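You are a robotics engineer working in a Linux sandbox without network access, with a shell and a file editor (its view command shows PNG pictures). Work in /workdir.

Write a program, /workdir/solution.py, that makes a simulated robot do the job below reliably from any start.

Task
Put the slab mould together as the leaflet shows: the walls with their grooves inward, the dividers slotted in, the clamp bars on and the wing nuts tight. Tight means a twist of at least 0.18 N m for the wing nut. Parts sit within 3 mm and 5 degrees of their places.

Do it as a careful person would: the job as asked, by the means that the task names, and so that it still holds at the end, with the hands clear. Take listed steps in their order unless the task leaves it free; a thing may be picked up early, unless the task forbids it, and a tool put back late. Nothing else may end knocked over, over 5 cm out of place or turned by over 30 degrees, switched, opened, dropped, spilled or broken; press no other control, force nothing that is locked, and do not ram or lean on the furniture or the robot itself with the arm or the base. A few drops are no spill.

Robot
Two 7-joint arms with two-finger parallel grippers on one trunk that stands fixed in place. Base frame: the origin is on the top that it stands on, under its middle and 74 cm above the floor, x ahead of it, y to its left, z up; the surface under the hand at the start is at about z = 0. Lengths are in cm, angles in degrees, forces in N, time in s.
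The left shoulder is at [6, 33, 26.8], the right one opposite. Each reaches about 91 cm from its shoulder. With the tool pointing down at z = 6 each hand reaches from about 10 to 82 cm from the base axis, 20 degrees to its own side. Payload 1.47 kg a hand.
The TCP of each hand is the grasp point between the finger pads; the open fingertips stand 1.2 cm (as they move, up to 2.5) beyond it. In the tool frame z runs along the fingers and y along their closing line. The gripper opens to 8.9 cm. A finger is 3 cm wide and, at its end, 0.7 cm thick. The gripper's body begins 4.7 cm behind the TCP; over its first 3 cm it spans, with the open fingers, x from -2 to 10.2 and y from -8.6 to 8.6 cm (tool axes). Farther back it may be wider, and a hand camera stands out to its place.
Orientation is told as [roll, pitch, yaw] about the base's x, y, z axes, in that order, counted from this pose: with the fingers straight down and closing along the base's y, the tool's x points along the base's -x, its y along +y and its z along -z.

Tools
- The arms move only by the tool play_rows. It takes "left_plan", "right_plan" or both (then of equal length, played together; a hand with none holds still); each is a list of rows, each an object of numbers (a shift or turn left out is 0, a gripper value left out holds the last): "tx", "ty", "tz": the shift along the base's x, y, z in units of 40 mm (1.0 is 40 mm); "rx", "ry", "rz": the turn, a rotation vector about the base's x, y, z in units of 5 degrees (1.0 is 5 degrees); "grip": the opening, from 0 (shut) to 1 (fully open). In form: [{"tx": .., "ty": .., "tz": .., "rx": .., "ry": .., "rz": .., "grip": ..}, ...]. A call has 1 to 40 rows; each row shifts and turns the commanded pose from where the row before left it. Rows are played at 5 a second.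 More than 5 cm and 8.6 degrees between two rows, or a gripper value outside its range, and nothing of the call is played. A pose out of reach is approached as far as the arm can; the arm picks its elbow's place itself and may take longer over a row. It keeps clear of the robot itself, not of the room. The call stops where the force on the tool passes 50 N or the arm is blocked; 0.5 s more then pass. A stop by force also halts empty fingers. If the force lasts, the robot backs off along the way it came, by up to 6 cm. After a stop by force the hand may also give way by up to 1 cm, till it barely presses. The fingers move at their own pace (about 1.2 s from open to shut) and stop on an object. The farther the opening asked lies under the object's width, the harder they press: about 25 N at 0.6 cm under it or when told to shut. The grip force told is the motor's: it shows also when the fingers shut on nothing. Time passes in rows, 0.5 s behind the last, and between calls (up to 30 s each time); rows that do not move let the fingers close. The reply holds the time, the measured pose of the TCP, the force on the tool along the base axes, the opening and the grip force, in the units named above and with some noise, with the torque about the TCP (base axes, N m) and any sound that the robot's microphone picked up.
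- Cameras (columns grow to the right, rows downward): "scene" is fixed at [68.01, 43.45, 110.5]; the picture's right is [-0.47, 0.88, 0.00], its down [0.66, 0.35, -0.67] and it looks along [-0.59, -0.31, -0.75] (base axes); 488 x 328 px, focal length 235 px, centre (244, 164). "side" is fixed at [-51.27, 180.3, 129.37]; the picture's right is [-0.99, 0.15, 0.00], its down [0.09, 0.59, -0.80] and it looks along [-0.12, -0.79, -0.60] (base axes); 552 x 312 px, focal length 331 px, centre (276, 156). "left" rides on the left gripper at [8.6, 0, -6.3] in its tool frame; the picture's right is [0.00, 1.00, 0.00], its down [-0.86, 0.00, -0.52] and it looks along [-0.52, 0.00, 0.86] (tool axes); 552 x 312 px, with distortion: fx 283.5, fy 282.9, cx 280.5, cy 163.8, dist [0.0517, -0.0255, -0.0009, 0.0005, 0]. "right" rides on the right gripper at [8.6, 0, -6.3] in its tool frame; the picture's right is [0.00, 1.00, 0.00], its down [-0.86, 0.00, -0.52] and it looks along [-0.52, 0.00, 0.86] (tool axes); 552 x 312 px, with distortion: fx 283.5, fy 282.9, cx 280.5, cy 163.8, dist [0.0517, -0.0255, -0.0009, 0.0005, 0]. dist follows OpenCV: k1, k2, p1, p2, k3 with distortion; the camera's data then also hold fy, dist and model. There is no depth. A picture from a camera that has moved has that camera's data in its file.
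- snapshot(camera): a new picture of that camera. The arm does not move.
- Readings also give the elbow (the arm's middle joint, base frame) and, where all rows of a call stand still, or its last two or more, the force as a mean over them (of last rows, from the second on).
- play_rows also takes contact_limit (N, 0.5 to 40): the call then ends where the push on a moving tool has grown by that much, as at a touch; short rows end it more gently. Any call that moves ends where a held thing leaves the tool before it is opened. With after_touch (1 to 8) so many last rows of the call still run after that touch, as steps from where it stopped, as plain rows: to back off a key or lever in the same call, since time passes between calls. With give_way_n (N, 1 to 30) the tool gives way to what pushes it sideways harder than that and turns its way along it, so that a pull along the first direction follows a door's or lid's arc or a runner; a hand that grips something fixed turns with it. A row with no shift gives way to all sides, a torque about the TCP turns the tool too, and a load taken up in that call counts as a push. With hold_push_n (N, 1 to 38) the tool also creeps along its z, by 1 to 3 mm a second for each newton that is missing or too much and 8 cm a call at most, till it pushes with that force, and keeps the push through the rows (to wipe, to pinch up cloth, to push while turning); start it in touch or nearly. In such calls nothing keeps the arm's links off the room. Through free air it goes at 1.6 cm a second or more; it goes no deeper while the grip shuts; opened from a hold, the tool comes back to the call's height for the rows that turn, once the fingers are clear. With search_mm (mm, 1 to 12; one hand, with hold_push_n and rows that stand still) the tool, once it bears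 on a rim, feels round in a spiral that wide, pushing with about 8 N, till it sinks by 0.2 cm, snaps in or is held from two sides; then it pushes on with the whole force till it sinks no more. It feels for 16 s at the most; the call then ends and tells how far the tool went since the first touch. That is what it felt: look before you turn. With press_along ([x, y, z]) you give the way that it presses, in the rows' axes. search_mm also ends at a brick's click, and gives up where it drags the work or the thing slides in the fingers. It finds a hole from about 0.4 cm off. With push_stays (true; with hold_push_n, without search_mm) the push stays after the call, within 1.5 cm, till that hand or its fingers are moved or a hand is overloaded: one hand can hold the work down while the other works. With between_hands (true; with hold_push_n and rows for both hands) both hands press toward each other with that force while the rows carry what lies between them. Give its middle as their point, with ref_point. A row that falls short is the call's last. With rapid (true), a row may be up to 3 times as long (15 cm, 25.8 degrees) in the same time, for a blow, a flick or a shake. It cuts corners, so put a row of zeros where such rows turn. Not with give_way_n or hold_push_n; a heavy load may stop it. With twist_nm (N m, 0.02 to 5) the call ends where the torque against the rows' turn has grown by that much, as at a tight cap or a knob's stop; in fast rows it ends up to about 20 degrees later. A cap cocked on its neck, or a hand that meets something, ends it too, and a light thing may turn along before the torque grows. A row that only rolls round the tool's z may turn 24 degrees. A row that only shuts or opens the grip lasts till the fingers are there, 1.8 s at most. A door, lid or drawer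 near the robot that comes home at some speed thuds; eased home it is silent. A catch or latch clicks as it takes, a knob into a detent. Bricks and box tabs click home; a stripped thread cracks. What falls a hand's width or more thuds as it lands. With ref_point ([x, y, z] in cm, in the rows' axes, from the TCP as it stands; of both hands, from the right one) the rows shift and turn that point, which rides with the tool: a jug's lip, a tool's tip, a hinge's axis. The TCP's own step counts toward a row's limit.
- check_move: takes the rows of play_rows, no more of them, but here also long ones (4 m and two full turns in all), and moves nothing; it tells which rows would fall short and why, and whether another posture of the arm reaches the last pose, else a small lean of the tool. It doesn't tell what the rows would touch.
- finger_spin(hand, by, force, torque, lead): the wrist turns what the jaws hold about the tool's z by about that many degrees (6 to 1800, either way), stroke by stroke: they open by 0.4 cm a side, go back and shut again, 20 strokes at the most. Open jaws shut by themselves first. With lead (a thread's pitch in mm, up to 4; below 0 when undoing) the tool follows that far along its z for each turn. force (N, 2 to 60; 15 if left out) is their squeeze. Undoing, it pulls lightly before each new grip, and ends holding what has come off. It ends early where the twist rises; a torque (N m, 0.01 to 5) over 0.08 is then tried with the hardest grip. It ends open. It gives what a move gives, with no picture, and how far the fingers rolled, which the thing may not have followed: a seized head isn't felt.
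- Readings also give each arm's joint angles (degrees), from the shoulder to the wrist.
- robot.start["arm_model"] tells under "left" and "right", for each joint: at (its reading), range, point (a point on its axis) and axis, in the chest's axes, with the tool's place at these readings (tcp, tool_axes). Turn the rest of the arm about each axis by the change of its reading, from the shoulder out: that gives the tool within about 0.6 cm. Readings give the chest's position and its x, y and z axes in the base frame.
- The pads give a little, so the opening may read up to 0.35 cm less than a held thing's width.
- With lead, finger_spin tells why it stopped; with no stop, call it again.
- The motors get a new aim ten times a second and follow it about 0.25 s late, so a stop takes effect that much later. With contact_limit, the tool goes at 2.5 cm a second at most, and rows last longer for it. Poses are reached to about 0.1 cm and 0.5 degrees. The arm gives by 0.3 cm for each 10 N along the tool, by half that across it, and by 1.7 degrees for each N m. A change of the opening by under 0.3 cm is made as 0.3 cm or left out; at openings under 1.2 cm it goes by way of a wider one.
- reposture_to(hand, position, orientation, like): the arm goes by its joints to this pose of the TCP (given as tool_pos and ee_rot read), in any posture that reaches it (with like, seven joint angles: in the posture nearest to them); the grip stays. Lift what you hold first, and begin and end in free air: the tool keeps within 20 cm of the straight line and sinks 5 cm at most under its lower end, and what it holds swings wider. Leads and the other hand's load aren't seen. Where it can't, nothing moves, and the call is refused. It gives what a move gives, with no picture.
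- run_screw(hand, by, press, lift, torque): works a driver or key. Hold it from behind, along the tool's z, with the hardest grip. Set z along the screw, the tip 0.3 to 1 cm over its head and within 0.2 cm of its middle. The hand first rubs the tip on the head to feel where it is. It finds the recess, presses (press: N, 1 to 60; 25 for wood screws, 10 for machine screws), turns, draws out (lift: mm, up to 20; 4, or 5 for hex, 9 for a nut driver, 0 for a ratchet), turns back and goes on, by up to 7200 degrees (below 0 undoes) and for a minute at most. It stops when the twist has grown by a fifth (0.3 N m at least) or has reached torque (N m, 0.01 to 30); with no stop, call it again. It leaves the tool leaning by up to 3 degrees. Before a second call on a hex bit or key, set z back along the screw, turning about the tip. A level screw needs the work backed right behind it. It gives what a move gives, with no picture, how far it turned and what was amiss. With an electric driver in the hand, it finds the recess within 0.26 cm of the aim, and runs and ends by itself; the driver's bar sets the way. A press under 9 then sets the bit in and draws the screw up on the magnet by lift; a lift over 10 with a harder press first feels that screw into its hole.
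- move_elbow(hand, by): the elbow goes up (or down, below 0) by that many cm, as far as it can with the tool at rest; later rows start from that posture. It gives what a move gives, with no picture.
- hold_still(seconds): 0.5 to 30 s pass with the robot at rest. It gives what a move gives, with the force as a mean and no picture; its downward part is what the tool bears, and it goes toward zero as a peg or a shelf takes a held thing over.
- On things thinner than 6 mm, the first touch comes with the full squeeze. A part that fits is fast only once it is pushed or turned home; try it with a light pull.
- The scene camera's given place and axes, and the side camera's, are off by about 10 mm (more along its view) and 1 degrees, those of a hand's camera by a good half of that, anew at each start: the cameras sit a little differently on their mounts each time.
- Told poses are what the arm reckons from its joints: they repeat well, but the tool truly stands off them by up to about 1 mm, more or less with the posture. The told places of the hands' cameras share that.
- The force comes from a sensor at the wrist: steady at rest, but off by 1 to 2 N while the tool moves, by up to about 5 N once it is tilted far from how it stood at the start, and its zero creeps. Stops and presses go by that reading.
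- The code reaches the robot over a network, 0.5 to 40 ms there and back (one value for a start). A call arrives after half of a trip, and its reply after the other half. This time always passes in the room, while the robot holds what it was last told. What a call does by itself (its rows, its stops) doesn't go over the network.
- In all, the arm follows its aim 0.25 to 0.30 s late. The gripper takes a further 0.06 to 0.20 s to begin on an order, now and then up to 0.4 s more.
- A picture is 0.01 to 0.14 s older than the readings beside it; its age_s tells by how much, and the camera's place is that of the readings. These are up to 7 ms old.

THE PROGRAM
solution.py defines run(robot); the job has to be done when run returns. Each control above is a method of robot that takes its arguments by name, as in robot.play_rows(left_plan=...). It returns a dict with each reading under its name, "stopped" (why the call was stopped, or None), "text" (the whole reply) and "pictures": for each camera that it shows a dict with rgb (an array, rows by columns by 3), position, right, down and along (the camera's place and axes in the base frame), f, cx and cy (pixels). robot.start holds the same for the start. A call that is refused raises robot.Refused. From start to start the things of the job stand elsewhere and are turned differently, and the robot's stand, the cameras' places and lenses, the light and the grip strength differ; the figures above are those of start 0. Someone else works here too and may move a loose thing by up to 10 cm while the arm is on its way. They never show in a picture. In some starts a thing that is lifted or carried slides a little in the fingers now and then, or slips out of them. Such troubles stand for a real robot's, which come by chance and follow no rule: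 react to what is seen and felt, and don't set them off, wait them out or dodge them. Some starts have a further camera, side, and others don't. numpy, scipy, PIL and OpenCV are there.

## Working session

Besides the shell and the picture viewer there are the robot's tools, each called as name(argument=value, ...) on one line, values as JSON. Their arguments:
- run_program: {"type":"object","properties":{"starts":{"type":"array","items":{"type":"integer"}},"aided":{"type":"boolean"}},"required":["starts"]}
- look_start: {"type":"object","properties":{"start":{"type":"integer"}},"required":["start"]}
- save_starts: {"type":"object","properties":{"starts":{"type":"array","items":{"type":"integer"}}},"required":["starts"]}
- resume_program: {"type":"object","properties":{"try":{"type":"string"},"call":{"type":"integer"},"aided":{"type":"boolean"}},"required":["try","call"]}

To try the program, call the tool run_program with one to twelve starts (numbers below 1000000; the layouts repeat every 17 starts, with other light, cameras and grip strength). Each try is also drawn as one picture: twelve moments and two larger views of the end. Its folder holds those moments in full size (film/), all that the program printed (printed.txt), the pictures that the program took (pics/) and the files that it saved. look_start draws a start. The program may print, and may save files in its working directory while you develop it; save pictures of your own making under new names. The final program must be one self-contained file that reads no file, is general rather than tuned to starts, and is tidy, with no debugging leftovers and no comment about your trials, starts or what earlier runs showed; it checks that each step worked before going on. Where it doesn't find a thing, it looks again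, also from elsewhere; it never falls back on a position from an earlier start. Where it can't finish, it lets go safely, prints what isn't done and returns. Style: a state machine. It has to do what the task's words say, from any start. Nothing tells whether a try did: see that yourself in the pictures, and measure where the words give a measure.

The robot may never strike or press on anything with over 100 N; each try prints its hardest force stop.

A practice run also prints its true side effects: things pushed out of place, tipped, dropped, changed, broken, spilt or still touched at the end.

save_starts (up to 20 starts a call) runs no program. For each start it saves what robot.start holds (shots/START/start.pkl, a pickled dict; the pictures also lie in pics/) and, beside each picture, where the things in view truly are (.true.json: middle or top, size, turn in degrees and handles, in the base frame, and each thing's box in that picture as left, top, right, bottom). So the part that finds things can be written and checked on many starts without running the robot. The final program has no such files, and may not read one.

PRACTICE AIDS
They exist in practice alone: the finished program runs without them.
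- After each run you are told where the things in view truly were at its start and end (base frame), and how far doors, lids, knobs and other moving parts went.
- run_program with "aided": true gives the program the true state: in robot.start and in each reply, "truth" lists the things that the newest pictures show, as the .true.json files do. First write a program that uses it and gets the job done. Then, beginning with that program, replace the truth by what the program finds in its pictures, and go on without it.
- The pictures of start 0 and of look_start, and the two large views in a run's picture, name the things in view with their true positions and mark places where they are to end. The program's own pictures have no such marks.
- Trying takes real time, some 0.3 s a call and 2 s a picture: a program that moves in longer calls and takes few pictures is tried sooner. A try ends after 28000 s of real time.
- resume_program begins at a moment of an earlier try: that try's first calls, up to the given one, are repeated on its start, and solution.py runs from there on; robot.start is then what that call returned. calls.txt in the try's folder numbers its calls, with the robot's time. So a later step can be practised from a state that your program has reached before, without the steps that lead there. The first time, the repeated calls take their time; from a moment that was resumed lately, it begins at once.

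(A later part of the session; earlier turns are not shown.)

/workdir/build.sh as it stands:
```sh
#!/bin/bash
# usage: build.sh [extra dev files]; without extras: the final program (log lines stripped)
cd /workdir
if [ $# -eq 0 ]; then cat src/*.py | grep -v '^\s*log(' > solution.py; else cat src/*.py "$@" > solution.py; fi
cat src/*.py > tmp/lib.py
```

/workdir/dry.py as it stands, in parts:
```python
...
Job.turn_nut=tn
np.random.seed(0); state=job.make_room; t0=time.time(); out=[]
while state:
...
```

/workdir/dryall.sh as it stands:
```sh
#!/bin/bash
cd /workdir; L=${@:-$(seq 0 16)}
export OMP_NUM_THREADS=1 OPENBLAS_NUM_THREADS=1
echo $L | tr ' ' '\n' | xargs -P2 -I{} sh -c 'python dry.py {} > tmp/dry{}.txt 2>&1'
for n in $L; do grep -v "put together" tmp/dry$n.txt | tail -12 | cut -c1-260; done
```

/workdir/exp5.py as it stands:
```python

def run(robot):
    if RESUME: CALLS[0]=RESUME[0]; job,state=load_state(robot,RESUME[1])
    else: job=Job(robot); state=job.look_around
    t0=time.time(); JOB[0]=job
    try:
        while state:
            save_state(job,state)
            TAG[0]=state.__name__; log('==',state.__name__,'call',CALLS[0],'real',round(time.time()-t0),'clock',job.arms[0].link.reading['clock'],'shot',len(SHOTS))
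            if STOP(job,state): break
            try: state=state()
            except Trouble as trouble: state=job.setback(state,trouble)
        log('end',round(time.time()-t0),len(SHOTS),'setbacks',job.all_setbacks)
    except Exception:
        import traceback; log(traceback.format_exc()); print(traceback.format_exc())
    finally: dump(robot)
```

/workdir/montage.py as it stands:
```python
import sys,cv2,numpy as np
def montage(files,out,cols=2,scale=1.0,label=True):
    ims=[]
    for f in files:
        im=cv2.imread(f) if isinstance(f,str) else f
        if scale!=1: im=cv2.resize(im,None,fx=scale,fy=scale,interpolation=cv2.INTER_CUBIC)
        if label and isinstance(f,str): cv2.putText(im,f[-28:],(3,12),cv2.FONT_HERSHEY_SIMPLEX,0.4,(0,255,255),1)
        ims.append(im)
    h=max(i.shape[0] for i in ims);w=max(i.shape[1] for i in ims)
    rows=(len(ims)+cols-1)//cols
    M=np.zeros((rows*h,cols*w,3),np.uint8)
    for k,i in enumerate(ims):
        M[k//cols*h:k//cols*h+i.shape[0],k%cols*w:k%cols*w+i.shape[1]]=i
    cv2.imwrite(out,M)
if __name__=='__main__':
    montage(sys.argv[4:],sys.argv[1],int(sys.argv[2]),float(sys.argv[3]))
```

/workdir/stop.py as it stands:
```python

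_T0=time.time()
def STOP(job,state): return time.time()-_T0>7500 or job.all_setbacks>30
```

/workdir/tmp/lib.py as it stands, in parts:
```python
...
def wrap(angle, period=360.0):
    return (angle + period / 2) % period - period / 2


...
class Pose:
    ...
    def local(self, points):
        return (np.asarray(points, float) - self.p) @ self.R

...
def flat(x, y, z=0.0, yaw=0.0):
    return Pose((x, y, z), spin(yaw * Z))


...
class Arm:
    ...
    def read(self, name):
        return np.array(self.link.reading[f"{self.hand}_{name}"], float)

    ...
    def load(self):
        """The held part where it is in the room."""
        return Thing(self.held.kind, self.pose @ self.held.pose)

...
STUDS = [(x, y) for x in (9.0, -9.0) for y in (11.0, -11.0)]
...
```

```bash
cd /workdir && sed -i 's/^np.random.seed(0); state=job.make_room/SHY=[0,0]\n_way=Room.way\ndef way(s,a,g):\n    w=_way(s,a,g)\n    if a.held and a.held.kind is NUT: SHY[0]+=1; SHY[1]+=max(s.mould.depth(v.p) for v,_ in w)>3.2\n    return w\nRoom.way=way\nnp.random.seed(0); state=job.make_room/; s/print(.      .,\*RESTS)/print("      ",*RESTS,"over",SHY)/' dry.py && timeout 570 ./dryall.sh 0 1 2 3 4 5 6 7
```

```text
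022_start0 lon:r0 lon:l0 sho:r0 sho:r2 two:l0 one:l0 one:l0 cla:r0 cla:r0 win:lr2 win:r*3 win:rl1 win:r*2 win:rl1 win:l*4 win:lr3 rows 4595 cpu 71
       lon0/2 lon0/2 sho0/3 sho0/3 two0/7 one0/5 one0/5 cla0/2 cla0/2 over [19, np.int64(0)]
   SLOW choose 25
   ASKEW clamp bar [('right', np.float64(16.11575157902137), array([-11.9  ,   0.515,   2.878]), array([ 0.   , -0.242, -0.97 ]), array([ 0.   ,  0.97 , -0.242])), ('left', 0.0, array([-3.5  , -1.625,  0.6  ]), array([ 0.,  1., -0.]), array([0., 0., 1.])), ('r
022_start1 lon:r0 lon:r0 sho:r0 sho:r0 two:r0 one:r0 one:r3 cla:rlr7 cla:rlr16 win:lr1 win:lr1 win:lr5 win:r*2 win:lr2 rows 4315 cpu 123
       lon0/2 lon0/2 sho0/3 sho0/3 two0/7 one0/5 one0/5 cla0/2 cla0/2 over [17, np.int64(0)]
015_start2 lon:r0 lon:r1 sho:r0 sho:l0 two:l0 one:l0 one:l0 cla:r0 cla:r0 win:lr9 win:lr2 win:l*7 win:rl1 win:l*9 win:lr3 rows 4596 cpu 70
       lon0/2 lon0/2 sho1/3 sho0/3 two0/7 one0/5 one0/5 cla0/2 cla0/2 over [18, np.int64(0)]
022_start3 lon:r0 lon:r1 sho:r0 sho:l0 two:l0 one:l0 one:l0 cla:r0 cla:r0 win:lr3 win:lr2 win:l*4 win:rl1 win:l*4 win:lr2 rows 4449 cpu 73
       lon0/2 lon0/2 sho1/3 sho0/3 two0/7 one0/5 one0/5 cla0/2 cla0/2 over [18, np.int64(0)]
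   NOT FOUND wing nut
022_start4 lon:r0 lon:r1 sho:r0 sho:r1 two:l0 one:r1 one:r1 cla:r0 cla:r1 win:rl2 win:rl1 win:l*5 win:rl1 rows 4230 cpu 71
       lon0/2 lon0/2 sho0/3 sho0/3 two1/7 one0/5 one0/5 cla0/2 cla0/2 over [13, np.int64(0)]
   NOT FOUND wing nut
022_start5 lon:r0 lon:r1 sho:r0 sho:r1 two:l0 one:r1 one:r1 cla:r0 cla:r1 win:rl3 win:rl2 win:lr4 rows 3985 cpu 54
       lon0/2 lon0/2 sho0/3 sho0/3 two1/7 one0/5 one0/5 cla0/2 cla0/2 over [12, np.int64(0)]
022_start6 lon:r0 lon:r1 sho:r0 sho:l0 two:l0 one:l0 one:l0 cla:r0 cla:r0 win:rl4 win:rl2 win:lr2 win:l*8 win:rl1 rows 4485 cpu 72
       lon0/2 lon0/2 sho1/3 sho0/3 two0/7 one0/5 one0/5 cla0/2 cla0/2 over [17, np.int64(0)]
   SLOW choose 62
022_start7 slide[ 4.  0. -0.] lon:r1 lon:r5 sho:l1 sho:r1 two:r1 one:r1 one:r1 cla:r1 cla:rlr4 win:r0 win:rl6 win:lr10 win:r*8 win:lr3 rows 4112 cpu 120
       lon0/2 lon0/2 sho2/3 sho0/3 two0/7 one0/5 one0/5 cla0/2 cla0/2 over [16, np.int64(0)]
```

```bash
cd /workdir && ./build.sh devlog.py stop.py exp5.py && cp -r src tmp/src_before_041 && (./dryall.sh 8 9 10 11 12 13 14 15 16 > tmp/dry_rest.txt 2>&1; cat tmp/dry_rest.txt)
```

```text
022_start8 lon:r0 lon:r1 sho:r1 sho:r1 two:l0 one:r1 one:r1 cla:r0 cla:r1 win:rl1 win:lr4 win:l*7 win:rl1 win:l*5 win:lr6 rows 4690 cpu 81
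       lon0/2 lon0/2 sho0/3 sho0/3 two1/7 one0/5 one0/5 cla0/2 cla0/2 over [18, np.int64(0)]
023_start9 lon:r0 lon:r1 sho:r0 sho:r1 two:l0 one:r0 one:r1 cla:r0 cla:r1 win:lr2 win:lr5 win:lr2 win:l*4 win:lr2 rows 4474 cpu 73
       lon0/2 lon0/2 sho0/3 sho0/3 two0/7 one0/5 one0/5 cla0/2 cla0/2 over [17, np.int64(0)]
023_start10 lon:r0 lon:r1 sho:r0 sho:r1 two:l0 one:r1 one:r1 cla:r0 cla:r1 win:rl1 win:lr3 win:r*3 win:rl1 win:l*6 win:lr5 rows 4512 cpu 78
       lon0/2 lon0/2 sho0/3 sho0/3 two1/7 one0/5 one0/5 cla0/2 cla0/2 over [18, np.int64(0)]
023_start11 lon:r1 lon:r2 sho:l0 sho:r1 two:r1 one:r1 one:r1 cla:r0 cla:r1 win:lr7 win:r*5 win:lr2 win:l*5 win:lr1 win:l*5 win:lr5 rows 4418 cpu 76
       lon0/2 lon0/2 sho0/3 sho0/3 two0/7 one0/5 one0/5 cla0/2 cla0/2 over [19, np.int64(0)]
023_start12 lon:r0 lon:r1 sho:r0 sho:r1 two:l0 one:r1 one:r1 cla:r0 cla:r4 win:lr3 win:lr4 win:lr4 win:r*5 win:lr4 rows 4909 cpu 63
       lon0/2 lon0/2 sho0/3 sho0/3 two1/7 one0/5 one0/5 cla0/2 cla1/2 over [17, np.int64(0)]
023_start13 slide[ 4.  -0.1  0. ] lon:l1 lon:l4 sho:l1 sho:l1 two:r1 one:r1 one:l1 cla:r0 cla:rl5 win:lr3 win:l*3 win:rl2 win:l*7 win:rl2 win:l*2 win:rl4 rows 4823 cpu 115
       lon0/2 lon0/2 sho0/3 sho0/3 two5/7 one0/5 one0/5 cla0/2 cla0/2 over [19, np.int64(0)]
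023_start14 lon:r0 lon:l1 sho:l0 sho:l1 two:l1 one:l0 one:l1 cla:l0 cla:l1 win:lr2 win:lr2 win:l*7 win:lr1 win:l*6 win:rl3 rows 4560 cpu 72
       lon0/2 lon0/2 sho0/3 sho0/3 two0/7 one0/5 one0/5 cla0/2 cla0/2 over [18, np.int64(0)]
023_start15 lon:r0 lon:r1 sho:r0 sho:l0 two:l0 one:l0 one:l0 cla:r0 cla:r0 win:lr2 win:lr4 win:l*8 win:rl1 win:l*5 win:lr2 rows 4106 cpu 77
       lon0/2 lon0/2 sho0/3 sho0/3 two0/7 one0/5 one0/5 cla0/2 cla0/2 over [18, np.int64(0)]
   NOT FOUND one-slot divider
023_start16 lon:r1 lon:r7 sho:l1 sho:r1 two:r1 one:r1 cla:r1 cla:rlr4 win:lr3 win:r*6 win:lr1 win:r*7 win:lr2 win:l*4 win:lr4 rows 4523 cpu 91
       lon0/2 lon0/2 sho0/3 sho0/3 two0/7 one0/5 cla0/2 cla0/2 over [19, np.int64(0)]
```

run_program(starts=[85,86,87,88,89,90,91,92,93,98,99,101], aided=true)

```text
start 85: the program ran to its end; ended at 3779 s after 2316 calls; force stops 0; side effects: none; picture: runs/041_start85/film.png
truly, at the start (base frame, cm): slab mould base middle [28.7, -4.2, 4.7], turned 179.0 degrees; long wall middle [35.9, 20.0, 3.3], turned 180.0 degrees; short wall middle [35.9, 30.0, 3.3], turned 180.0 degrees; one-slot divider middle [35.9, -23.9, 3.0], turned 180.0 degrees; clamp bar middle [32.9, -32.4, 1.4], turned -180.0 degrees; long wall middle [35.9, 15.0, 3.3], turned 180.0 degrees; short wall middle [35.9, 25.0, 3.3], turned 180.0 degrees; one-slot divider middle [35.9, -27.6, 3.0], turned 180.0 degrees; clamp bar middle [32.9, -37.6, 1.4], turned -180.0 degrees; two-slot divider middle [35.9, -20.2, 3.0], turned 180.0 degrees; wing nut middle [45.4, 34.6, 0.6], turned 52.0 degrees; wing nut middle [44.7, 7.7, 0.6], turned -144.0 degrees; wing nut middle [36.7, 36.7, 0.6], turned 69.0 degrees; leaflet middle [58.6, -2.1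, 13.3], turned -90.0 degrees; parts holder middle [32.9, 22.5, 1.0], turned -90.0 degrees; parts holder middle [32.9, -29.2, 1.0], turned -90.0 degrees
truly, at the end (base frame, cm): slab mould base middle [28.8, -4.2, 4.7], turned 179.0 degrees; long wall middle [28.7, -13.0, 4.5], turned -1.0 degrees; short wall middle [19.8, -4.1, 4.5], turned -91.0 degrees; one-slot divider middle [31.7, -4.3, 4.8], turned 89.0 degrees; clamp bar middle [37.8, -4.3, 7.6], turned -91.0 degrees; long wall middle [29.0, 4.6, 4.5], turned 179.0 degrees; short wall middle [37.9, -4.4, 4.5], turned 89.0 degrees; one-slot divider middle [25.9, -4.2, 4.8], turned 89.0 degrees; clamp bar middle [19.9, -4.0, 7.6], turned -91.0 degrees; two-slot divider middle [28.8, -4.2, 4.8], turned -1.0 degrees; wing nut middle [37.6, -15.3, 9.2], turned -170.0 degrees; wing nut middle [19.6, -15.0, 9.2], turned -24.0 degrees; green cake slice middle [23.4, -58.4, 3.1], turned -90.0 degrees; pink cake slice middle [23.4, -48.6, 3.1], turned 90.0 degrees; cake stand middle [29.4, -77.0, 2.6], turned -90.0 degrees; pink cake slice middle [33.1, -58.4, 3.1], turned -90.0 degrees
Setback: the clamp bar did not go in.
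Setback: the clamp bar did not go in.
Setback: the clamp bar did not go in.
Setback: the clamp bar did not go in.
The mould is put together.

start 86: the program ran to its end; ended at 2896 s after 1595 calls; force stops 0; side effects: none; picture: runs/041_start86/film.png
truly, at the start (base frame, cm): slab mould base middle [60.2, -35.3, 4.7], turned -42.0 degrees; long wall middle [46.6, -17.0, 3.3], turned -135.0 degrees; short wall middle [39.5, -10.0, 3.3], turned -135.0 degrees; one-slot divider middle [72.7, -54.4, 3.0], turned -135.0 degrees; clamp bar middle [76.6, -62.6, 1.4], turned -135.0 degrees; long wall middle [50.1, -20.6, 3.3], turned -135.0 degrees; short wall middle [43.1, -13.5, 3.3], turned -135.0 degrees; one-slot divider middle [75.3, -57.0, 3.0], turned -135.0 degrees; clamp bar middle [80.3, -66.2, 1.4], turned -135.0 degrees; two-slot divider middle [70.0, -51.8, 3.0], turned -135.0 degrees; wing nut middle [42.8, -50.1, 0.6], turned 129.0 degrees; wing nut middle [42.5, 2.5, 0.6], turned -164.0 degrees; parts holder middle [42.7, -17.4, 1.0], turned -45.0 degrees; leaflet middle [78.0, -15.5, 13.3], turned -46.0 degrees
truly, at the end (base frame, cm): slab mould base middle [60.3, -35.4, 4.7], turned -43.0 degrees; long wall middle [66.3, -29.0, 4.5], turned 137.0 degrees; short wall middle [67.0, -41.6, 4.5], turned 47.0 degrees; one-slot divider middle [58.2, -33.5, 4.8], turned -133.0 degrees; clamp bar middle [53.7, -29.3, 7.6], turned 47.0 degrees; long wall middle [54.4, -41.9, 4.5], turned -43.0 degrees; short wall middle [53.7, -29.3, 4.5], turned -133.0 degrees; one-slot divider middle [62.5, -37.4, 4.8], turned -133.0 degrees; clamp bar middle [67.0, -41.6, 7.6], turned 47.0 degrees; two-slot divider middle [60.3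, -35.5, 4.8], turned 137.0 degrees; wing nut middle [74.4, -33.5, 9.2], turned -123.0 degrees; wing nut middle [46.2, -37.4, 9.2], turned -87.0 degrees; wing nut middle [59.4, -49.6, 9.2], turned -136.0 degrees
Setback: the fingers missed the clamp bar.
Setback: the clamp bar had to be pushed free.
Setback: the clamp bar had to be pushed free.
The mould is put together.

start 87: the program ran to its end; ended at 2850 s after 1646 calls; force stops 0; side effects: none; picture: runs/041_start87/film.png
truly, at the start (base frame, cm): slab mould base middle [29.5, -2.3, 4.7], turned -85.0 degrees; long wall middle [35.9, 20.0, 3.3], turned -180.0 degrees; short wall middle [35.9, 30.0, 3.3], turned -180.0 degrees; one-slot divider middle [34.3, -24.2, 3.0], turned -177.0 degrees; clamp bar middle [31.7, -32.9, 1.4], turned -177.0 degrees; long wall middle [35.9, 15.0, 3.3], turned -180.0 degrees; short wall middle [35.9, 25.0, 3.3], turned -180.0 degrees; one-slot divider middle [34.5, -27.9, 3.0], turned -177.0 degrees; clamp bar middle [31.9, -38.1, 1.4], turned -177.0 degrees; two-slot divider middle [34.2, -20.5, 3.0], turned -177.0 degrees; wing nut middle [43.5, 36.3, 0.6], turned 83.0 degrees; leaflet middle [58.8, -5.3, 13.3], turned -89.0 degrees; parts holder middle [31.6, -29.6, 1.0], turned -87.0 degrees; parts holder middle [32.9, 22.5, 1.0], turned -90.0 degrees; soap blackberry middle [42.4, -46.0, 1.4], turned -90.0 degrees; green cake slice middle [33.1, -48.6, 3.1], turned 90.0 degrees
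truly, at the end (base frame, cm): slab mould base middle [29.3, -2.3, 4.7], turned -85.0 degrees; long wall middle [20.5, -3.1, 4.5], turned -85.0 degrees; short wall middle [30.0, -11.3, 4.5], turned 5.0 degrees; one-slot divider middle [29.5, -5.2, 4.8], turned -175.0 degrees; clamp bar middle [28.6, 6.7, 7.6], turned -175.0 degrees; long wall middle [38.1, -1.6, 4.5], turned 95.0 degrees; short wall middle [28.6, 6.7, 4.5], turned -175.0 degrees; one-slot divider middle [29.1, 0.6, 4.8], turned -175.0 degrees; clamp bar middle [30.1, -11.3, 7.6], turned -176.0 degrees; two-slot divider middle [29.3, -2.3, 4.8], turned 94.0 degrees; wing nut middle [41.0, -10.4, 9.2], turned -172.0 degrees; green cake slice middle [23.4, -58.4, 3.1], turned -90.0 degrees; pink cake slice middle [23.4, -48.6, 3.1], turned 90.0 degrees; cake stand middle [29.4, -77.0, 2.6], turned -90.0 degrees; pink cake slice middle [33.1, -58.4, 3.1], turned -90.0 degrees; green cake slice middle [33.1, -48.6, 3.1], turned 90.0 degrees
Setback: the fingers missed the wing nut.
Setback: the wing nut had to be pushed free.
The mould is put together.

start 88: the program ran to its end; ended at 3086 s after 1794 calls; force stops 0; side effects: none; picture: runs/041_start88/film.png
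truly, at the start (base frame, cm): slab mould base middle [34.5, -3.4, 4.7], turned -86.0 degrees; long wall middle [35.9, 20.0, 3.3], turned -180.0 degrees; short wall middle [35.9, 30.0, 3.3], turned -180.0 degrees; one-slot divider middle [35.9, -23.9, 3.0], turned -180.0 degrees; clamp bar middle [32.9, -32.4, 1.4], turned -180.0 degrees; long wall middle [35.9, 15.0, 3.3], turned -180.0 degrees; short wall middle [35.9, 25.0, 3.3], turned -180.0 degrees; one-slot divider middle [35.9, -27.6, 3.0], turned -180.0 degrees; clamp bar middle [30.6, -38.4, 1.4], turned 11.0 degrees; two-slot divider middle [35.9, -20.2, 3.0], turned -180.0 degrees; wing nut middle [33.1, 38.6, 0.6], turned 176.0 degrees; wing nut middle [55.4, 30.9, 0.6], turned 36.0 degrees; leaflet middle [59.4, -3.0, 13.3], turned -90.0 degrees; parts holder middle [32.9, -29.2, 1.0], turned -90.0 degrees; parts holder middle [32.9, 22.5, 1.0], turned -90.0 degrees; soap blackberry middle [42.4, -46.0, 1.4], turned -90.0 degrees
truly, at the end (base frame, cm): slab mould base middle [34.3, -3.5, 4.7], turned -86.0 degrees; long wall middle [25.5, -4.2, 4.5], turned -86.0 degrees; short wall middle [35.0, -12.5, 4.5], turned 4.0 degrees; one-slot divider middle [34.5, -6.4, 4.8], turned -176.0 degrees; clamp bar middle [33.7, 5.5, 7.6], turned -175.0 degrees; long wall middle [43.1, -2.8, 4.5], turned 94.0 degrees; short wall middle [33.6, 5.5, 4.5], turned -176.0 degrees; one-slot divider middle [34.1, -0.7, 4.8], turned -176.0 degrees; clamp bar middle [35.0, -12.5, 7.6], turned 4.0 degrees; two-slot divider middle [34.3, -3.6, 4.8], turned -86.0 degrees; wing nut middle [45.9, -11.6, 9.2], turned 68.0 degrees; wing nut middle [44.6, 6.3, 9.2], turned -107.0 degrees; green cake slice middle [23.4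, -58.4, 3.1], turned -90.0 degrees; pink cake slice middle [23.4, -48.6, 3.1], turned 90.0 degrees; cake stand middle [29.4, -77.0, 2.6], turned -90.0 degrees; pink cake slice middle [33.1, -58.4, 3.1], turned -90.0 degrees
truly, parts that move: window handle turns from 0 (shut) to 90 (open) degrees: 0 at the start, 0 to 0 on the way, 0 at the end
Setback: the wing nut slipped out of the left hand.
Setback: the wing nut slipped out of the right hand.
The mould is put together.

start 89: the program ran to its end; ended at 3189 s after 1797 calls; force stops 0; side effects: none; picture: runs/041_start89/film.png
truly, at the start (base frame, cm): slab mould base middle [30.4, -13.5, 4.7], turned -90.0 degrees; long wall middle [31.6, 11.1, 3.3], turned 178.0 degrees; short wall middle [31.9, 21.1, 3.3], turned 178.0 degrees; one-slot divider middle [30.9, -33.9, 3.0], turned -180.0 degrees; clamp bar middle [27.9, -42.4, 1.4], turned -180.0 degrees; long wall middle [31.4, 6.1, 3.3], turned 178.0 degrees; short wall middle [31.7, 16.1, 3.3], turned 178.0 degrees; one-slot divider middle [30.9, -37.6, 3.0], turned -180.0 degrees; clamp bar middle [27.9, -47.6, 1.4], turned -180.0 degrees; two-slot divider middle [30.9, -30.2, 3.0], turned -180.0 degrees; leaflet middle [54.4, -13.0, 13.3], turned -90.0 degrees; parts holder middle [27.9, -39.2, 1.0], turned -90.0 degrees; parts holder middle [28.7, 13.7, 1.0], turned -92.0 degrees; cake parts tray middle [27.9, -63.5, 0.6], turned -90.0 degrees; pink cake slice middle [28.1, -68.4, 3.1], turned -90.0 degrees; pink cake slice middle [18.4, -58.6, 3.1], turned 90.0 degrees
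truly, at the end (base frame, cm): slab mould base middle [30.3, -13.3, 4.7], turned -91.0 degrees; long wall middle [39.2, -13.4, 4.5], turned 89.0 degrees; short wall middle [30.3, -22.3, 4.5], turned -1.0 degrees; one-slot divider middle [30.5, -10.4, 4.8], turned 179.0 degrees; clamp bar middle [30.5, -4.3, 7.6], turned 180.0 degrees; long wall middle [21.6, -13.2, 4.5], turned -91.0 degrees; one-slot divider middle [30.4, -16.2, 4.8], turned -1.0 degrees; clamp bar middle [30.3, -22.3, 7.6], turned -1.0 degrees; two-slot divider middle [30.5, -13.3, 4.8], turned 89.0 degrees; wing nut middle [41.2, -22.4, 9.2], turned -171.0 degrees; wing nut middle [41.4, -4.4, 9.2], turned -165.0 degrees; green cake slice middle [18.4, -68.4, 3.1], turned -90.0 degrees; pink cake slice middle [18.4, -58.6, 3.1], turned 90.0 degrees; pink cake slice middle [28.1, -68.4, 3.1], turned -90.0 degrees; green cake slice middle [28.1, -58.6, 3.1], turned 90.0 degrees; cake parts tray middle [27.9, -63.5, 0.6], turned -90.0 degrees
The mould is put together.

start 90: the program ran to its end; ended at 2557 s after 1454 calls; force stops 0; side effects: none; picture: runs/041_start90/film.png
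truly, at the start (base frame, cm): slab mould base middle [31.6, -14.0, 4.7], turned -89.0 degrees; long wall middle [34.9, 8.3, 3.3], turned 179.0 degrees; short wall middle [35.1, 18.3, 3.3], turned 179.0 degrees; one-slot divider middle [35.1, -34.0, 3.0], turned 180.0 degrees; clamp bar middle [41.3, -42.2, 1.4], turned -6.0 degrees; long wall middle [34.8, 3.3, 3.3], turned 179.0 degrees; short wall middle [35.0, 13.3, 3.3], turned 179.0 degrees; one-slot divider middle [35.1, -37.7, 3.0], turned 180.0 degrees; clamp bar middle [37.2, -48.4, 1.4], turned -174.0 degrees; two-slot divider middle [35.1, -30.3, 3.0], turned 180.0 degrees; wing nut middle [39.1, 25.6, 0.6], turned -40.0 degrees; wing nut middle [6.2, 13.0, 0.6], turned 176.0 degrees; wing nut middle [12.5, 15.7, 0.6], turned 53.0 degrees; wing nut middle [13.9, -4.1, 0.6], turned -79.0 degrees; leaflet middle [58.6, -9.7, 13.3], turned -87.0 degrees; parts holder middle [32.1, -39.3, 1.0], turned -90.0 degrees
truly, at the end (base frame, cm): slab mould base middle [31.5, -14.0, 4.7], turned -89.0 degrees; long wall middle [40.3, -13.8, 4.5], turned 91.0 degrees; short wall middle [31.6, -23.0, 4.5], turned 1.0 degrees; one-slot divider middle [31.5, -16.8, 4.8], turned -179.0 degrees; clamp bar middle [31.6, -22.9, 7.6], turned 1.0 degrees; long wall middle [22.7, -14.0, 4.5], turned -89.0 degrees; short wall middle [31.4, -5.0, 4.5], turned -179.0 degrees; one-slot divider middle [31.5, -11.1, 4.8], turned -179.0 degrees; clamp bar middle [31.4, -5.0, 7.6], turned -179.0 degrees; two-slot divider middle [31.5, -13.9, 4.8], turned -89.0 degrees; wing nut middle [20.4, -5.1, 9.2], turned -160.0 degrees; wing nut middle [20.6, -23.1, 9.2], turned -93.0 degrees; wing nut middle [42.4, -4.9, 9.2], turned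 -160.0 degrees; wing nut middle [42.5, -22.9, 9.2], turned -109.0 degrees; green cake slice middle [23.4, -68.4, 3.1], turned -90.0 degrees; pink cake slice middle [23.4, -58.6, 3.1], turned 90.0 degrees
Setback: the wing nut has turned in the left hand.
The mould is put together.

start 91: the program ran to its end; ended at 2614 s after 1511 calls; force stops 0; side effects: none; picture: runs/041_start91/film.png
truly, at the start (base frame, cm): slab mould base middle [32.9, -3.0, 4.7], turned -93.0 degrees; long wall middle [35.9, 20.0, 3.3], turned -180.0 degrees; short wall middle [35.9, 30.0, 3.3], turned -180.0 degrees; one-slot divider middle [35.8, -25.0, 3.0], turned -180.0 degrees; clamp bar middle [32.8, -33.6, 1.4], turned -180.0 degrees; long wall middle [35.9, 15.0, 3.3], turned -180.0 degrees; short wall middle [35.9, 25.0, 3.3], turned -180.0 degrees; one-slot divider middle [35.8, -28.7, 3.0], turned -180.0 degrees; clamp bar middle [32.8, -38.8, 1.4], turned -180.0 degrees; two-slot divider middle [35.8, -21.3, 3.0], turned -180.0 degrees; wing nut middle [14.7, 26.5, 0.6], turned 65.0 degrees; wing nut middle [32.4, 35.3, 0.6], turned 44.0 degrees; wing nut middle [15.0, 8.4, 0.6], turned 93.0 degrees; wing nut middle [12.2, -7.1, 0.6], turned 72.0 degrees; leaflet middle [59.5, -3.0, 13.3], turned -89.0 degrees; parts holder middle [32.9, 22.5, 1.0], turned -90.0 degrees
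truly, at the end (base frame, cm): slab mould base middle [32.9, -2.9, 4.7], turned -93.0 degrees; long wall middle [24.1, -2.6, 4.5], turned -93.0 degrees; short wall middle [32.5, -12.0, 4.5], turned -3.0 degrees; one-slot divider middle [32.8, -5.9, 4.8], turned 177.0 degrees; clamp bar middle [32.5, -11.9, 7.6], turned 177.0 degrees; long wall middle [41.7, -3.4, 4.5], turned 87.0 degrees; short wall middle [33.3, 6.0, 4.5], turned 177.0 degrees; one-slot divider middle [33.1, -0.2, 4.8], turned 177.0 degrees; clamp bar middle [33.4, 6.1, 7.6], turned 177.0 degrees; two-slot divider middle [32.9, -3.0, 4.8], turned -93.0 degrees; wing nut middle [22.3, 6.6, 9.2], turned -16.0 degrees; wing nut middle [44.3, 5.5, 9.2], turned 128.0 degrees; green cake slice middle [23.4, -58.4, 3.1], turned -90.0 degrees; pink cake slice middle [23.4, -48.6, 3.1], turned 90.0 degrees; cake stand middle [29.4, -77.0, 2.6], turned -90.0 degrees; pink cake slice middle [33.1, -58.4, 3.1], turned -90.0 degrees
The mould is put together.

start 92: the program ran to its end; ended at 2849 s after 1664 calls; force stops 1, the hardest at 50 N; side effects: none; picture: runs/041_start92/film.png
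truly, at the start (base frame, cm): slab mould base middle [30.1, -33.4, 4.7], turned -90.0 degrees; long wall middle [35.9, -10.0, 3.3], turned -180.0 degrees; short wall middle [35.9, 0.0, 3.3], turned -180.0 degrees; one-slot divider middle [34.9, -54.7, 3.0], turned 179.0 degrees; clamp bar middle [31.8, -63.2, 1.4], turned 179.0 degrees; long wall middle [35.9, -15.0, 3.3], turned -180.0 degrees; short wall middle [35.9, -5.0, 3.3], turned -180.0 degrees; one-slot divider middle [34.9, -58.4, 3.0], turned 179.0 degrees; clamp bar middle [38.4, -70.0, 1.5], turned 12.0 degrees; two-slot divider middle [35.0, -51.0, 3.0], turned 179.0 degrees; wing nut middle [41.4, 3.7, 0.9], turned -180.0 degrees; pink cake slice middle [23.4, -78.6, 3.1], turned 90.0 degrees; green cake slice middle [23.4, -88.4, 3.1], turned -90.0 degrees; parts holder middle [32.9, -7.5, 1.0], turned -90.0 degrees; green cake slice middle [33.1, -78.6, 3.1], turned 90.0 degrees; cake parts tray middle [32.9, -83.5, 0.6], turned -90.0 degrees
truly, at the end (base frame, cm): slab mould base middle [32.8, -33.5, 4.7], turned -90.0 degrees; long wall middle [41.6, -33.5, 4.5], turned 90.0 degrees; short wall middle [32.9, -42.6, 4.5], turned 0.0 degrees; one-slot divider middle [32.9, -36.4, 4.8], turned -179.0 degrees; clamp bar middle [32.9, -42.5, 7.6], turned -180.0 degrees; long wall middle [24.0, -33.6, 4.5], turned -90.0 degrees; short wall middle [32.7, -24.5, 4.5], turned -180.0 degrees; one-slot divider middle [32.8, -30.7, 4.8], turned -179.0 degrees; clamp bar middle [32.8, -24.6, 7.6], turned 1.0 degrees; two-slot divider middle [32.8, -33.6, 4.8], turned -89.0 degrees; wing nut middle [21.9, -42.6, 9.2], turned 170.0 degrees; wing nut middle [21.7, -24.6, 9.2], turned -136.0 degrees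; wing nut middle [43.7, -24.4, 9.2], turned 180.0 degrees; wing nut middle [43.9, -42.4, 9.2], turned 38.0 degrees; pink cake slice middle [23.4, -78.6, 3.1], turned 90.0 degrees; parts holder middle [31.9, -60.0, 1.0], turned -91.0 degrees
Setback: the clamp bar did not go in.
Setback: the wing nut is not where it was.
Setback: the wing nut slipped out of the right hand.
The mould is put together.

start 93: the program ran to its end; ended at 2718 s after 1567 calls; force stops 0; side effects: none; picture: runs/041_start93/film.png
truly, at the start (base frame, cm): slab mould base middle [29.5, -13.7, 4.7], turned -89.0 degrees; long wall middle [35.2, 9.0, 3.3], turned -176.0 degrees; short wall middle [34.5, 19.0, 3.3], turned -176.0 degrees; one-slot divider middle [36.5, -33.8, 3.0], turned 178.0 degrees; clamp bar middle [33.2, -42.2, 1.4], turned 178.0 degrees; long wall middle [35.5, 4.0, 3.3], turned -176.0 degrees; short wall middle [34.8, 14.0, 3.3], turned -176.0 degrees; one-slot divider middle [36.4, -37.5, 3.0], turned 178.0 degrees; clamp bar middle [33.0, -47.4, 1.4], turned 178.0 degrees; two-slot divider middle [36.7, -30.1, 3.0], turned 178.0 degrees; wing nut middle [31.6, 27.3, 0.6], turned -30.0 degrees; parts holder middle [32.0, 11.3, 1.0], turned -86.0 degrees; parts holder middle [33.3, -39.0, 1.0], turned -92.0 degrees; leaflet middle [59.8, -14.7, 13.3], turned -91.0 degrees; green cake slice middle [33.1, -58.6, 3.1], turned 90.0 degrees; soap blackberry middle [42.4, -56.0, 1.4], turned -90.0 degrees
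truly, at the end (base frame, cm): slab mould base middle [29.3, -13.7, 4.7], turned -90.0 degrees; long wall middle [38.2, -13.6, 4.5], turned 90.0 degrees; short wall middle [29.4, -22.7, 4.5], turned 0.0 degrees; one-slot divider middle [29.4, -10.8, 4.8], turned -180.0 degrees; clamp bar middle [29.4, -4.7, 7.6], turned -180.0 degrees; long wall middle [20.5, -13.7, 4.5], turned -90.0 degrees; short wall middle [29.4, -4.7, 4.5], turned -180.0 degrees; one-slot divider middle [29.4, -16.6, 4.8], turned 0.0 degrees; clamp bar middle [29.5, -22.7, 7.6], turned -179.0 degrees; two-slot divider middle [29.4, -13.7, 4.8], turned -90.0 degrees; wing nut middle [40.4, -22.7, 9.2], turned -113.0 degrees; wing nut middle [40.3, -4.7, 9.2], turned -164.0 degrees; green cake slice middle [23.4, -68.4, 3.1], turned -90.0 degrees; pink cake slice middle [23.4, -58.6, 3.1], turned 90.0 degrees; pink cake slice middle [33.1, -68.4, 3.1], turned -90.0 degrees; green cake slice middle [33.1, -58.6, 3.1], turned 90.0 degrees
The mould is put together.

start 98: the program ran to its end; ended at 3116 s after 1766 calls; force stops 0; side effects: none; picture: runs/041_start98/film.png
truly, at the start (base frame, cm): slab mould base middle [30.0, 27.8, 4.7], turned -91.0 degrees; long wall middle [35.9, 50.0, 3.3], turned 180.0 degrees; short wall middle [35.9, 60.0, 3.3], turned 180.0 degrees; one-slot divider middle [35.9, 6.1, 3.0], turned -180.0 degrees; clamp bar middle [32.9, -2.4, 1.4], turned -180.0 degrees; long wall middle [35.9, 45.0, 3.3], turned 180.0 degrees; short wall middle [35.9, 55.0, 3.3], turned 180.0 degrees; one-slot divider middle [35.9, 2.4, 3.0], turned -180.0 degrees; clamp bar middle [26.5, -10.7, 1.6], turned -167.0 degrees; two-slot divider middle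 [35.9, 9.8, 3.0], turned -180.0 degrees; wing nut middle [19.3, 66.6, 0.6], turned 4.0 degrees; wing nut middle [20.7, 44.2, 1.4], turned 32.0 degrees; wing nut middle [22.9, 60.9, 1.4], turned -6.0 degrees; wing nut middle [2.7, 45.0, 0.6], turned -163.0 degrees; parts holder middle [32.9, 0.8, 1.0], turned -90.0 degrees; soap blackberry middle [42.4, -16.0, 1.4], turned -90.0 degrees
truly, at the end (base frame, cm): slab mould base middle [33.6, 28.0, 4.7], turned -92.0 degrees; long wall middle [42.4, 27.7, 4.5], turned 88.0 degrees; short wall middle [33.3, 19.0, 4.5], turned -2.0 degrees; one-slot divider middle [33.5, 25.2, 4.8], turned 178.0 degrees; clamp bar middle [33.4, 19.0, 7.6], turned 178.0 degrees; long wall middle [24.8, 28.3, 4.5], turned -92.0 degrees; short wall middle [33.9, 37.0, 4.5], turned 178.0 degrees; one-slot divider middle [33.7, 30.8, 4.8], turned 178.0 degrees; clamp bar middle [33.9, 37.0, 7.6], turned -2.0 degrees; two-slot divider middle [33.6, 28.0, 4.8], turned 88.0 degrees; wing nut middle [22.8, 37.3, 9.2], turned -133.0 degrees; wing nut middle [22.3, 19.3, 9.2], turned -8.0 degrees; cake stand middle [29.4, -47.0, 2.6], turned -90.0 degrees; parts holder middle [32.9, 52.5, 1.0], turned -90.0 degrees
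truly, parts that move: window sash turns from 0 (shut) to 80 (open) degrees: 0 at the start, 0 to 0 on the way, 0 at the end
Setback: the short wall slipped out of the left hand.
Setback: the wing nut slipped out of the right hand.
The mould is put together.

start 99: the program ran to its end; ended at 3013 s after 1711 calls; force stops 0; side effects: none; picture: runs/041_start99/film.png
truly, at the start (base frame, cm): slab mould base middle [32.1, 7.3, 4.7], turned -86.0 degrees; long wall middle [36.6, 30.9, 3.3], turned -179.0 degrees; short wall middle [36.5, 40.9, 3.3], turned -179.0 degrees; one-slot divider middle [34.6, -13.5, 3.0], turned 178.0 degrees; clamp bar middle [31.3, -21.9, 1.4], turned 178.0 degrees; long wall middle [36.6, 25.9, 3.3], turned -179.0 degrees; short wall middle [36.6, 35.9, 3.3], turned -179.0 degrees; one-slot divider middle [34.5, -17.2, 3.0], turned 178.0 degrees; clamp bar middle [32.7, -27.3, 1.4], turned -174.0 degrees; two-slot divider middle [34.8, -9.8, 3.0], turned 178.0 degrees; wing nut middle [38.6, 48.6, 0.6], turned 177.0 degrees; leaflet middle [59.4, 7.0, 13.3], turned -90.0 degrees; parts holder middle [33.6, 33.4, 1.0], turned -89.0 degrees; parts holder middle [31.4, -18.7, 1.0], turned -92.0 degrees
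truly, at the end (base frame, cm): slab mould base middle [32.0, 7.2, 4.7], turned -86.0 degrees; long wall middle [23.3, 6.6, 4.5], turned -86.0 degrees; short wall middle [32.7, -1.8, 4.5], turned 4.0 degrees; one-slot divider middle [32.3, 4.3, 4.8], turned 4.0 degrees; clamp bar middle [32.7, -1.8, 7.6], turned -177.0 degrees; long wall middle [40.8, 7.7, 4.5], turned 94.0 degrees; short wall middle [31.4, 16.2, 4.5], turned -176.0 degrees; one-slot divider middle [31.9, 10.0, 4.8], turned 4.0 degrees; clamp bar middle [31.5, 16.2, 7.6], turned -176.0 degrees; two-slot divider middle [32.0, 7.2, 4.8], turned -86.0 degrees; wing nut middle [21.6, -2.5, 9.2], turned -61.0 degrees; cake stand middle [29.4, -67.0, 2.6], turned -90.0 degrees; green cake slice middle [23.4, -48.4, 3.1], turned -90.0 degrees; pink cake slice middle [33.1, -48.4, 3.1], turned -90.0 degrees; pink cake slice middle [23.4, -38.6, 3.1], turned 90.0 degrees
truly, parts that move: window handle turns from 0 (shut) to 90 (open) degrees: 0 at the start, 0 to 0 on the way, 0 at the end
Setback: the fingers met something at the wing nut.
Setback: the fingers missed the wing nut.
Setback: the wing nut had to be pushed free.
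Setback: the left hand did not arrive: it fell short.
The mould is put together.

start 101: the program ran to its end; ended at 3108 s after 1698 calls; force stops 0; side effects: none; picture: runs/041_start101/film.png
truly, at the start (base frame, cm): slab mould base middle [33.4, -32.1, 4.7], turned -92.0 degrees; long wall middle [35.9, -10.0, 3.3], turned -180.0 degrees; short wall middle [35.9, 0.0, 3.3], turned -180.0 degrees; one-slot divider middle [36.9, -53.8, 3.0], turned -180.0 degrees; clamp bar middle [33.9, -62.4, 1.4], turned -180.0 degrees; long wall middle [35.9, -15.0, 3.3], turned -180.0 degrees; short wall middle [35.9, -5.0, 3.3], turned -180.0 degrees; one-slot divider middle [36.9, -57.5, 3.0], turned -180.0 degrees; clamp bar middle [43.4, -69.7, 1.4], turned 178.0 degrees; two-slot divider middle [36.9, -50.1, 3.0], turned -180.0 degrees; parts holder middle [32.9, -7.5, 1.0], turned -90.0 degrees; parts holder middle [33.9, -59.1, 1.0], turned -90.0 degrees; green cake slice middle [33.1, -78.6, 3.1], turned 90.0 degrees; soap blackberry middle [42.4, -76.0, 1.4], turned -90.0 degrees; leaflet middle [59.4, -33.0, 13.3], turned -90.0 degrees; pink cake slice middle [23.4, -78.6, 3.1], turned 90.0 degrees
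truly, at the end (base frame, cm): slab mould base middle [33.0, -32.1, 4.7], turned -92.0 degrees; long wall middle [41.9, -32.6, 4.5], turned 87.0 degrees; short wall middle [32.7, -41.2, 4.5], turned -3.0 degrees; one-slot divider middle [33.2, -29.3, 4.8], turned 178.0 degrees; clamp bar middle [33.5, -23.2, 7.6], turned 177.0 degrees; long wall middle [24.2, -31.8, 4.5], turned -93.0 degrees; short wall middle [33.5, -23.2, 4.5], turned 177.0 degrees; one-slot divider middle [33.0, -35.0, 4.8], turned 177.0 degrees; clamp bar middle [32.7, -41.1, 7.6], turned -2.0 degrees; two-slot divider middle [33.1, -32.2, 4.8], turned 87.0 degrees; wing nut middle [44.4, -23.6, 9.2], turned -48.0 degrees; wing nut middle [21.6, -40.6, 9.2], turned -161.0 degrees; wing nut middle [43.6, -41.6, 9.2], turned -98.0 degrees; pink cake slice middle [23.4, -78.6, 3.1], turned 90.0 degrees; green cake slice middle [33.1, -78.6, 3.1], turned 90.0 degrees; green cake slice middle [23.4, -88.4, 3.1], turned -90.0 degrees
truly, parts that move: window handle turns from 0 (shut) to 90 (open) degrees: 0 at the start, 0 to 0 on the way, 0 at the end
Setback: the wing nut had to be pushed free.
The mould is put together.
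```

```bash
cd /workdir && cat > t65.py <<'E'
# true final poses relative to the base, from the last shots of aided runs
from off import *
IDEAL={'long wall':[(0,8.8,4.5),(0,-8.8,4.5)],'short wall':[(9,0,4.5),(-9,0,4.5)],'two-slot divider':[(0,0,4.8)],'one-slot divider':[(2.87,0,4.8),(-2.87,0,4.8)],'clamp bar':[(9,0,7.6),(-9,0,7.6)],'wing nut':[(x,y,9.25) for x,y in STUDS]}
for run in sys.argv[1:]:
    D=pickle.load(open(run+'/shots.pkl','rb')); last={}
    for s in D['shots'][-12:]:
        T=s['reading'].get('truth',[]); B=[t for t in T if t['name']=='slab mould base']
        if not B: continue
        b=flat(*B[0]['centre'][:2],0,B[0]['yaw'])
        for t in T:
            if t['name'] in IDEAL:
                p=b.local(t['centre']); I=np.array(IDEAL[t['name']]); k=np.linalg.norm(I-p,axis=1).argmin()
                last[t['name'][:5]+str(k)]=(np.linalg.norm(p-I[k]),t.get('tilt'),wrap(t['yaw']-b.yaw,90))
    L=open(run+'/out.txt').read().split('\n'); tw=[]
    for i,l in enumerate(L):
        if l.startswith('    twist') and not L[i+1].startswith('   turned'): tw.append(float(l.split()[1]))
    print(run[5:],len(last),'worst',[(k,round(v[0],2)) for k,v in sorted(last.items(),key=lambda e:-e[1][0])[:3]],'tilt',max(min(abs(v[1] or 0),abs(180-(v[1] or 0))) for v in last.values()),'yaw',max(abs(v[2]) for k,v in last.items() if k[0]!='w'),'twists',tw,'leant',sum('LEANT' in l for l in L))
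E
python t65.py runs/041_start*; python - <<'E'
import pickle
D=pickle.load(open('/workdir/runs/041_start85/shots.pkl','rb')); print(D['shots'][-1]['reading']['truth'][:3])
E
```

```text
041_start101 13 worst [('long 0', np.float64(0.22)), ('clamp1', np.float64(0.21)), ('short1', np.float64(0.21))] tilt 0 yaw 1.0 twists [0.365, 0.368, 0.257, 0.413, 0.445, 0.562, 0.642, 0.523, 0.547] leant 0
041_start85 13 worst [('short1', np.float64(0.11)), ('clamp0', np.float64(0.11)), ('wing 3', np.float64(0.08))] tilt 0 yaw 0.0 twists [0.203, 0.382, 0.408, 0.325, 0.41, 0.228, 0.507, 0.62, 0.627, 0.502, 0.593] leant 0
041_start86 13 worst [('wing 2', np.float64(0.15)), ('short0', np.float64(0.13)), ('clamp0', np.float64(0.13))] tilt 0 yaw 0.0 twists [0.382, 0.193, 0.392, 0.233, 0.395, 0.367, 0.552, 0.587, 0.447, 0.41] leant 0
041_start87 13 worst [('wing 0', np.float64(0.11)), ('clamp1', np.float64(0.09)), ('short1', np.float64(0.09))] tilt 0 yaw 1.0 twists [0.287, 0.43, 0.133, 0.433, 0.165, 0.36, 0.09, 0.508, 0.545, 0.568, 0.425, 0.492] leant 0
041_start88 13 worst [('clamp0', np.float64(0.17)), ('wing 0', np.float64(0.16)), ('wing 3', np.float64(0.12))] tilt 0 yaw 1.0 twists [0.51, 0.185, 0.378, 0.365, 0.362, 0.652, 0.6, 0.432, 0.392] leant 0
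041_start89 13 worst [('two-s0', np.float64(0.2)), ('wing 3', np.float64(0.19)), ('short0', np.float64(0.16))] tilt 0 yaw 1.0 twists [0.368, 0.372, 0.23, 0.383, 0.382, 0.583, 0.592, 0.392, 0.462] leant 0
041_start90 13 worst [('long 1', np.float64(0.15)), ('wing 3', np.float64(0.12)), ('wing 0', np.float64(0.12))] tilt 0 yaw 0.0 twists [0.452, 0.173, 0.485, 0.265, 0.437, 0.465, 0.545, 0.547, 0.402, 0.55] leant 0
041_start91 13 worst [('one-s1', np.float64(0.17)), ('long 1', np.float64(0.16)), ('one-s0', np.float64(0.14))] tilt 0 yaw 0.0 twists [0.368, 0.375, 0.12, 0.373, 0.19, 0.365, 0.63, 0.62, 0.395, 0.41] leant 0
041_start92 13 worst [('short0', np.float64(0.22)), ('wing 1', np.float64(0.15)), ('wing 0', np.float64(0.15))] tilt 0 yaw 1.0 twists [0.435, 0.225, 0.363, 0.392, 0.135, 0.462, 0.618, 0.587, 0.437, 0.547] leant 0
041_start93 13 worst [('clamp0', np.float64(0.2)), ('wing 1', np.float64(0.15)), ('long 0', np.float64(0.14))] tilt 0 yaw 1.0 twists [0.485, 0.192, 0.512, 0.23, 0.5, 0.412, 0.568, 0.622, 0.527, 0.448] leant 0
041_start98 13 worst [('wing 0', np.float64(0.19)), ('wing 3', np.float64(0.15)), ('wing 2', np.float64(0.15))] tilt 0 yaw 0.0 twists [0.105, 0.363, 0.392, 0.225, 0.383, 0.373, 0.59, 0.577, 0.497, 0.42] leant 0
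041_start99 13 worst [('clamp1', np.float64(0.13)), ('one-s1', np.float64(0.12)), ('long 0', np.float64(0.12))] tilt 0 yaw 1.0 twists [0.392, 0.24, 0.378, 0.143, 0.37, 0.377, 0.622, 0.625, 0.417, 0.407] leant 0
[{'name': 'slab mould base', 'centre': [28.8, -4.2, 4.7], 'size': [24.4, 24.8, 9.4], 'yaw': 179.0, 'tilt': 0, 'foot_top_z': [0.0, 9.4]}, {'name': 'long wall', 'centre': [28.7, -13.0, 4.5], 'size': [21.6, 1.2, 5.0], 'yaw': -1.0, 'tilt': 0, 'foot_top_z': [2.0, 7.0]}, {'name': 'short wall', 'centre': [19.8, -4.1, 4.5], 'size': [17.1, 1.2, 5.0], 'yaw': -91.0, 'tilt': 0, 'foot_top_z': [2.0, 7.0]}]
```

```bash
cd /workdir && for r in runs/041_start*; do echo "## $r"; awk '/^==/{s=$2" "$4} /TROUBLE|LEANT/{print s, $0}' $r/out.txt | cut -c1-260 | head -24; done
```

```text
## runs/041_start101
push_part 1186    TROUBLE the wing nut had to be pushed free
## runs/041_start85
seat 554    TROUBLE the clamp bar did not go in
seat 664    TROUBLE the clamp bar did not go in
seat 859    TROUBLE the clamp bar did not go in
seat 986    TROUBLE the clamp bar did not go in
## runs/041_start86
survey 65    TROUBLE the right hand did not arrive: it fell short
pick_up 585    TROUBLE the fingers missed the clamp bar
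push_part 620    TROUBLE the clamp bar had to be pushed free
push_part 653    TROUBLE the clamp bar had to be pushed free
## runs/041_start87
pick_up 653    TROUBLE the fingers missed the wing nut
push_part 677    TROUBLE the wing nut had to be pushed free
## runs/041_start88
set_level 967    TROUBLE the wing nut slipped out of the left hand
pick_up 999    TROUBLE the wing nut slipped out of the right hand
## runs/041_start89
## runs/041_start90
lay_down 954    TROUBLE the wing nut has turned in the left hand
## runs/041_start91
## runs/041_start92
seat 614    TROUBLE the clamp bar did not go in
hover 767    TROUBLE the wing nut is not where it was
pick_up 804    TROUBLE the wing nut slipped out of the right hand
## runs/041_start93
## runs/041_start98
set_level 263    TROUBLE the short wall slipped out of the left hand
hand_over 1099    TROUBLE the wing nut slipped out of the right hand
## runs/041_start99
reach_down 1056    TROUBLE the fingers met something at the wing nut
pick_up 1069    TROUBLE the fingers missed the wing nut
push_part 1088    TROUBLE the wing nut had to be pushed free
pick_up 1110    TROUBLE the left hand did not arrive: it fell short
```

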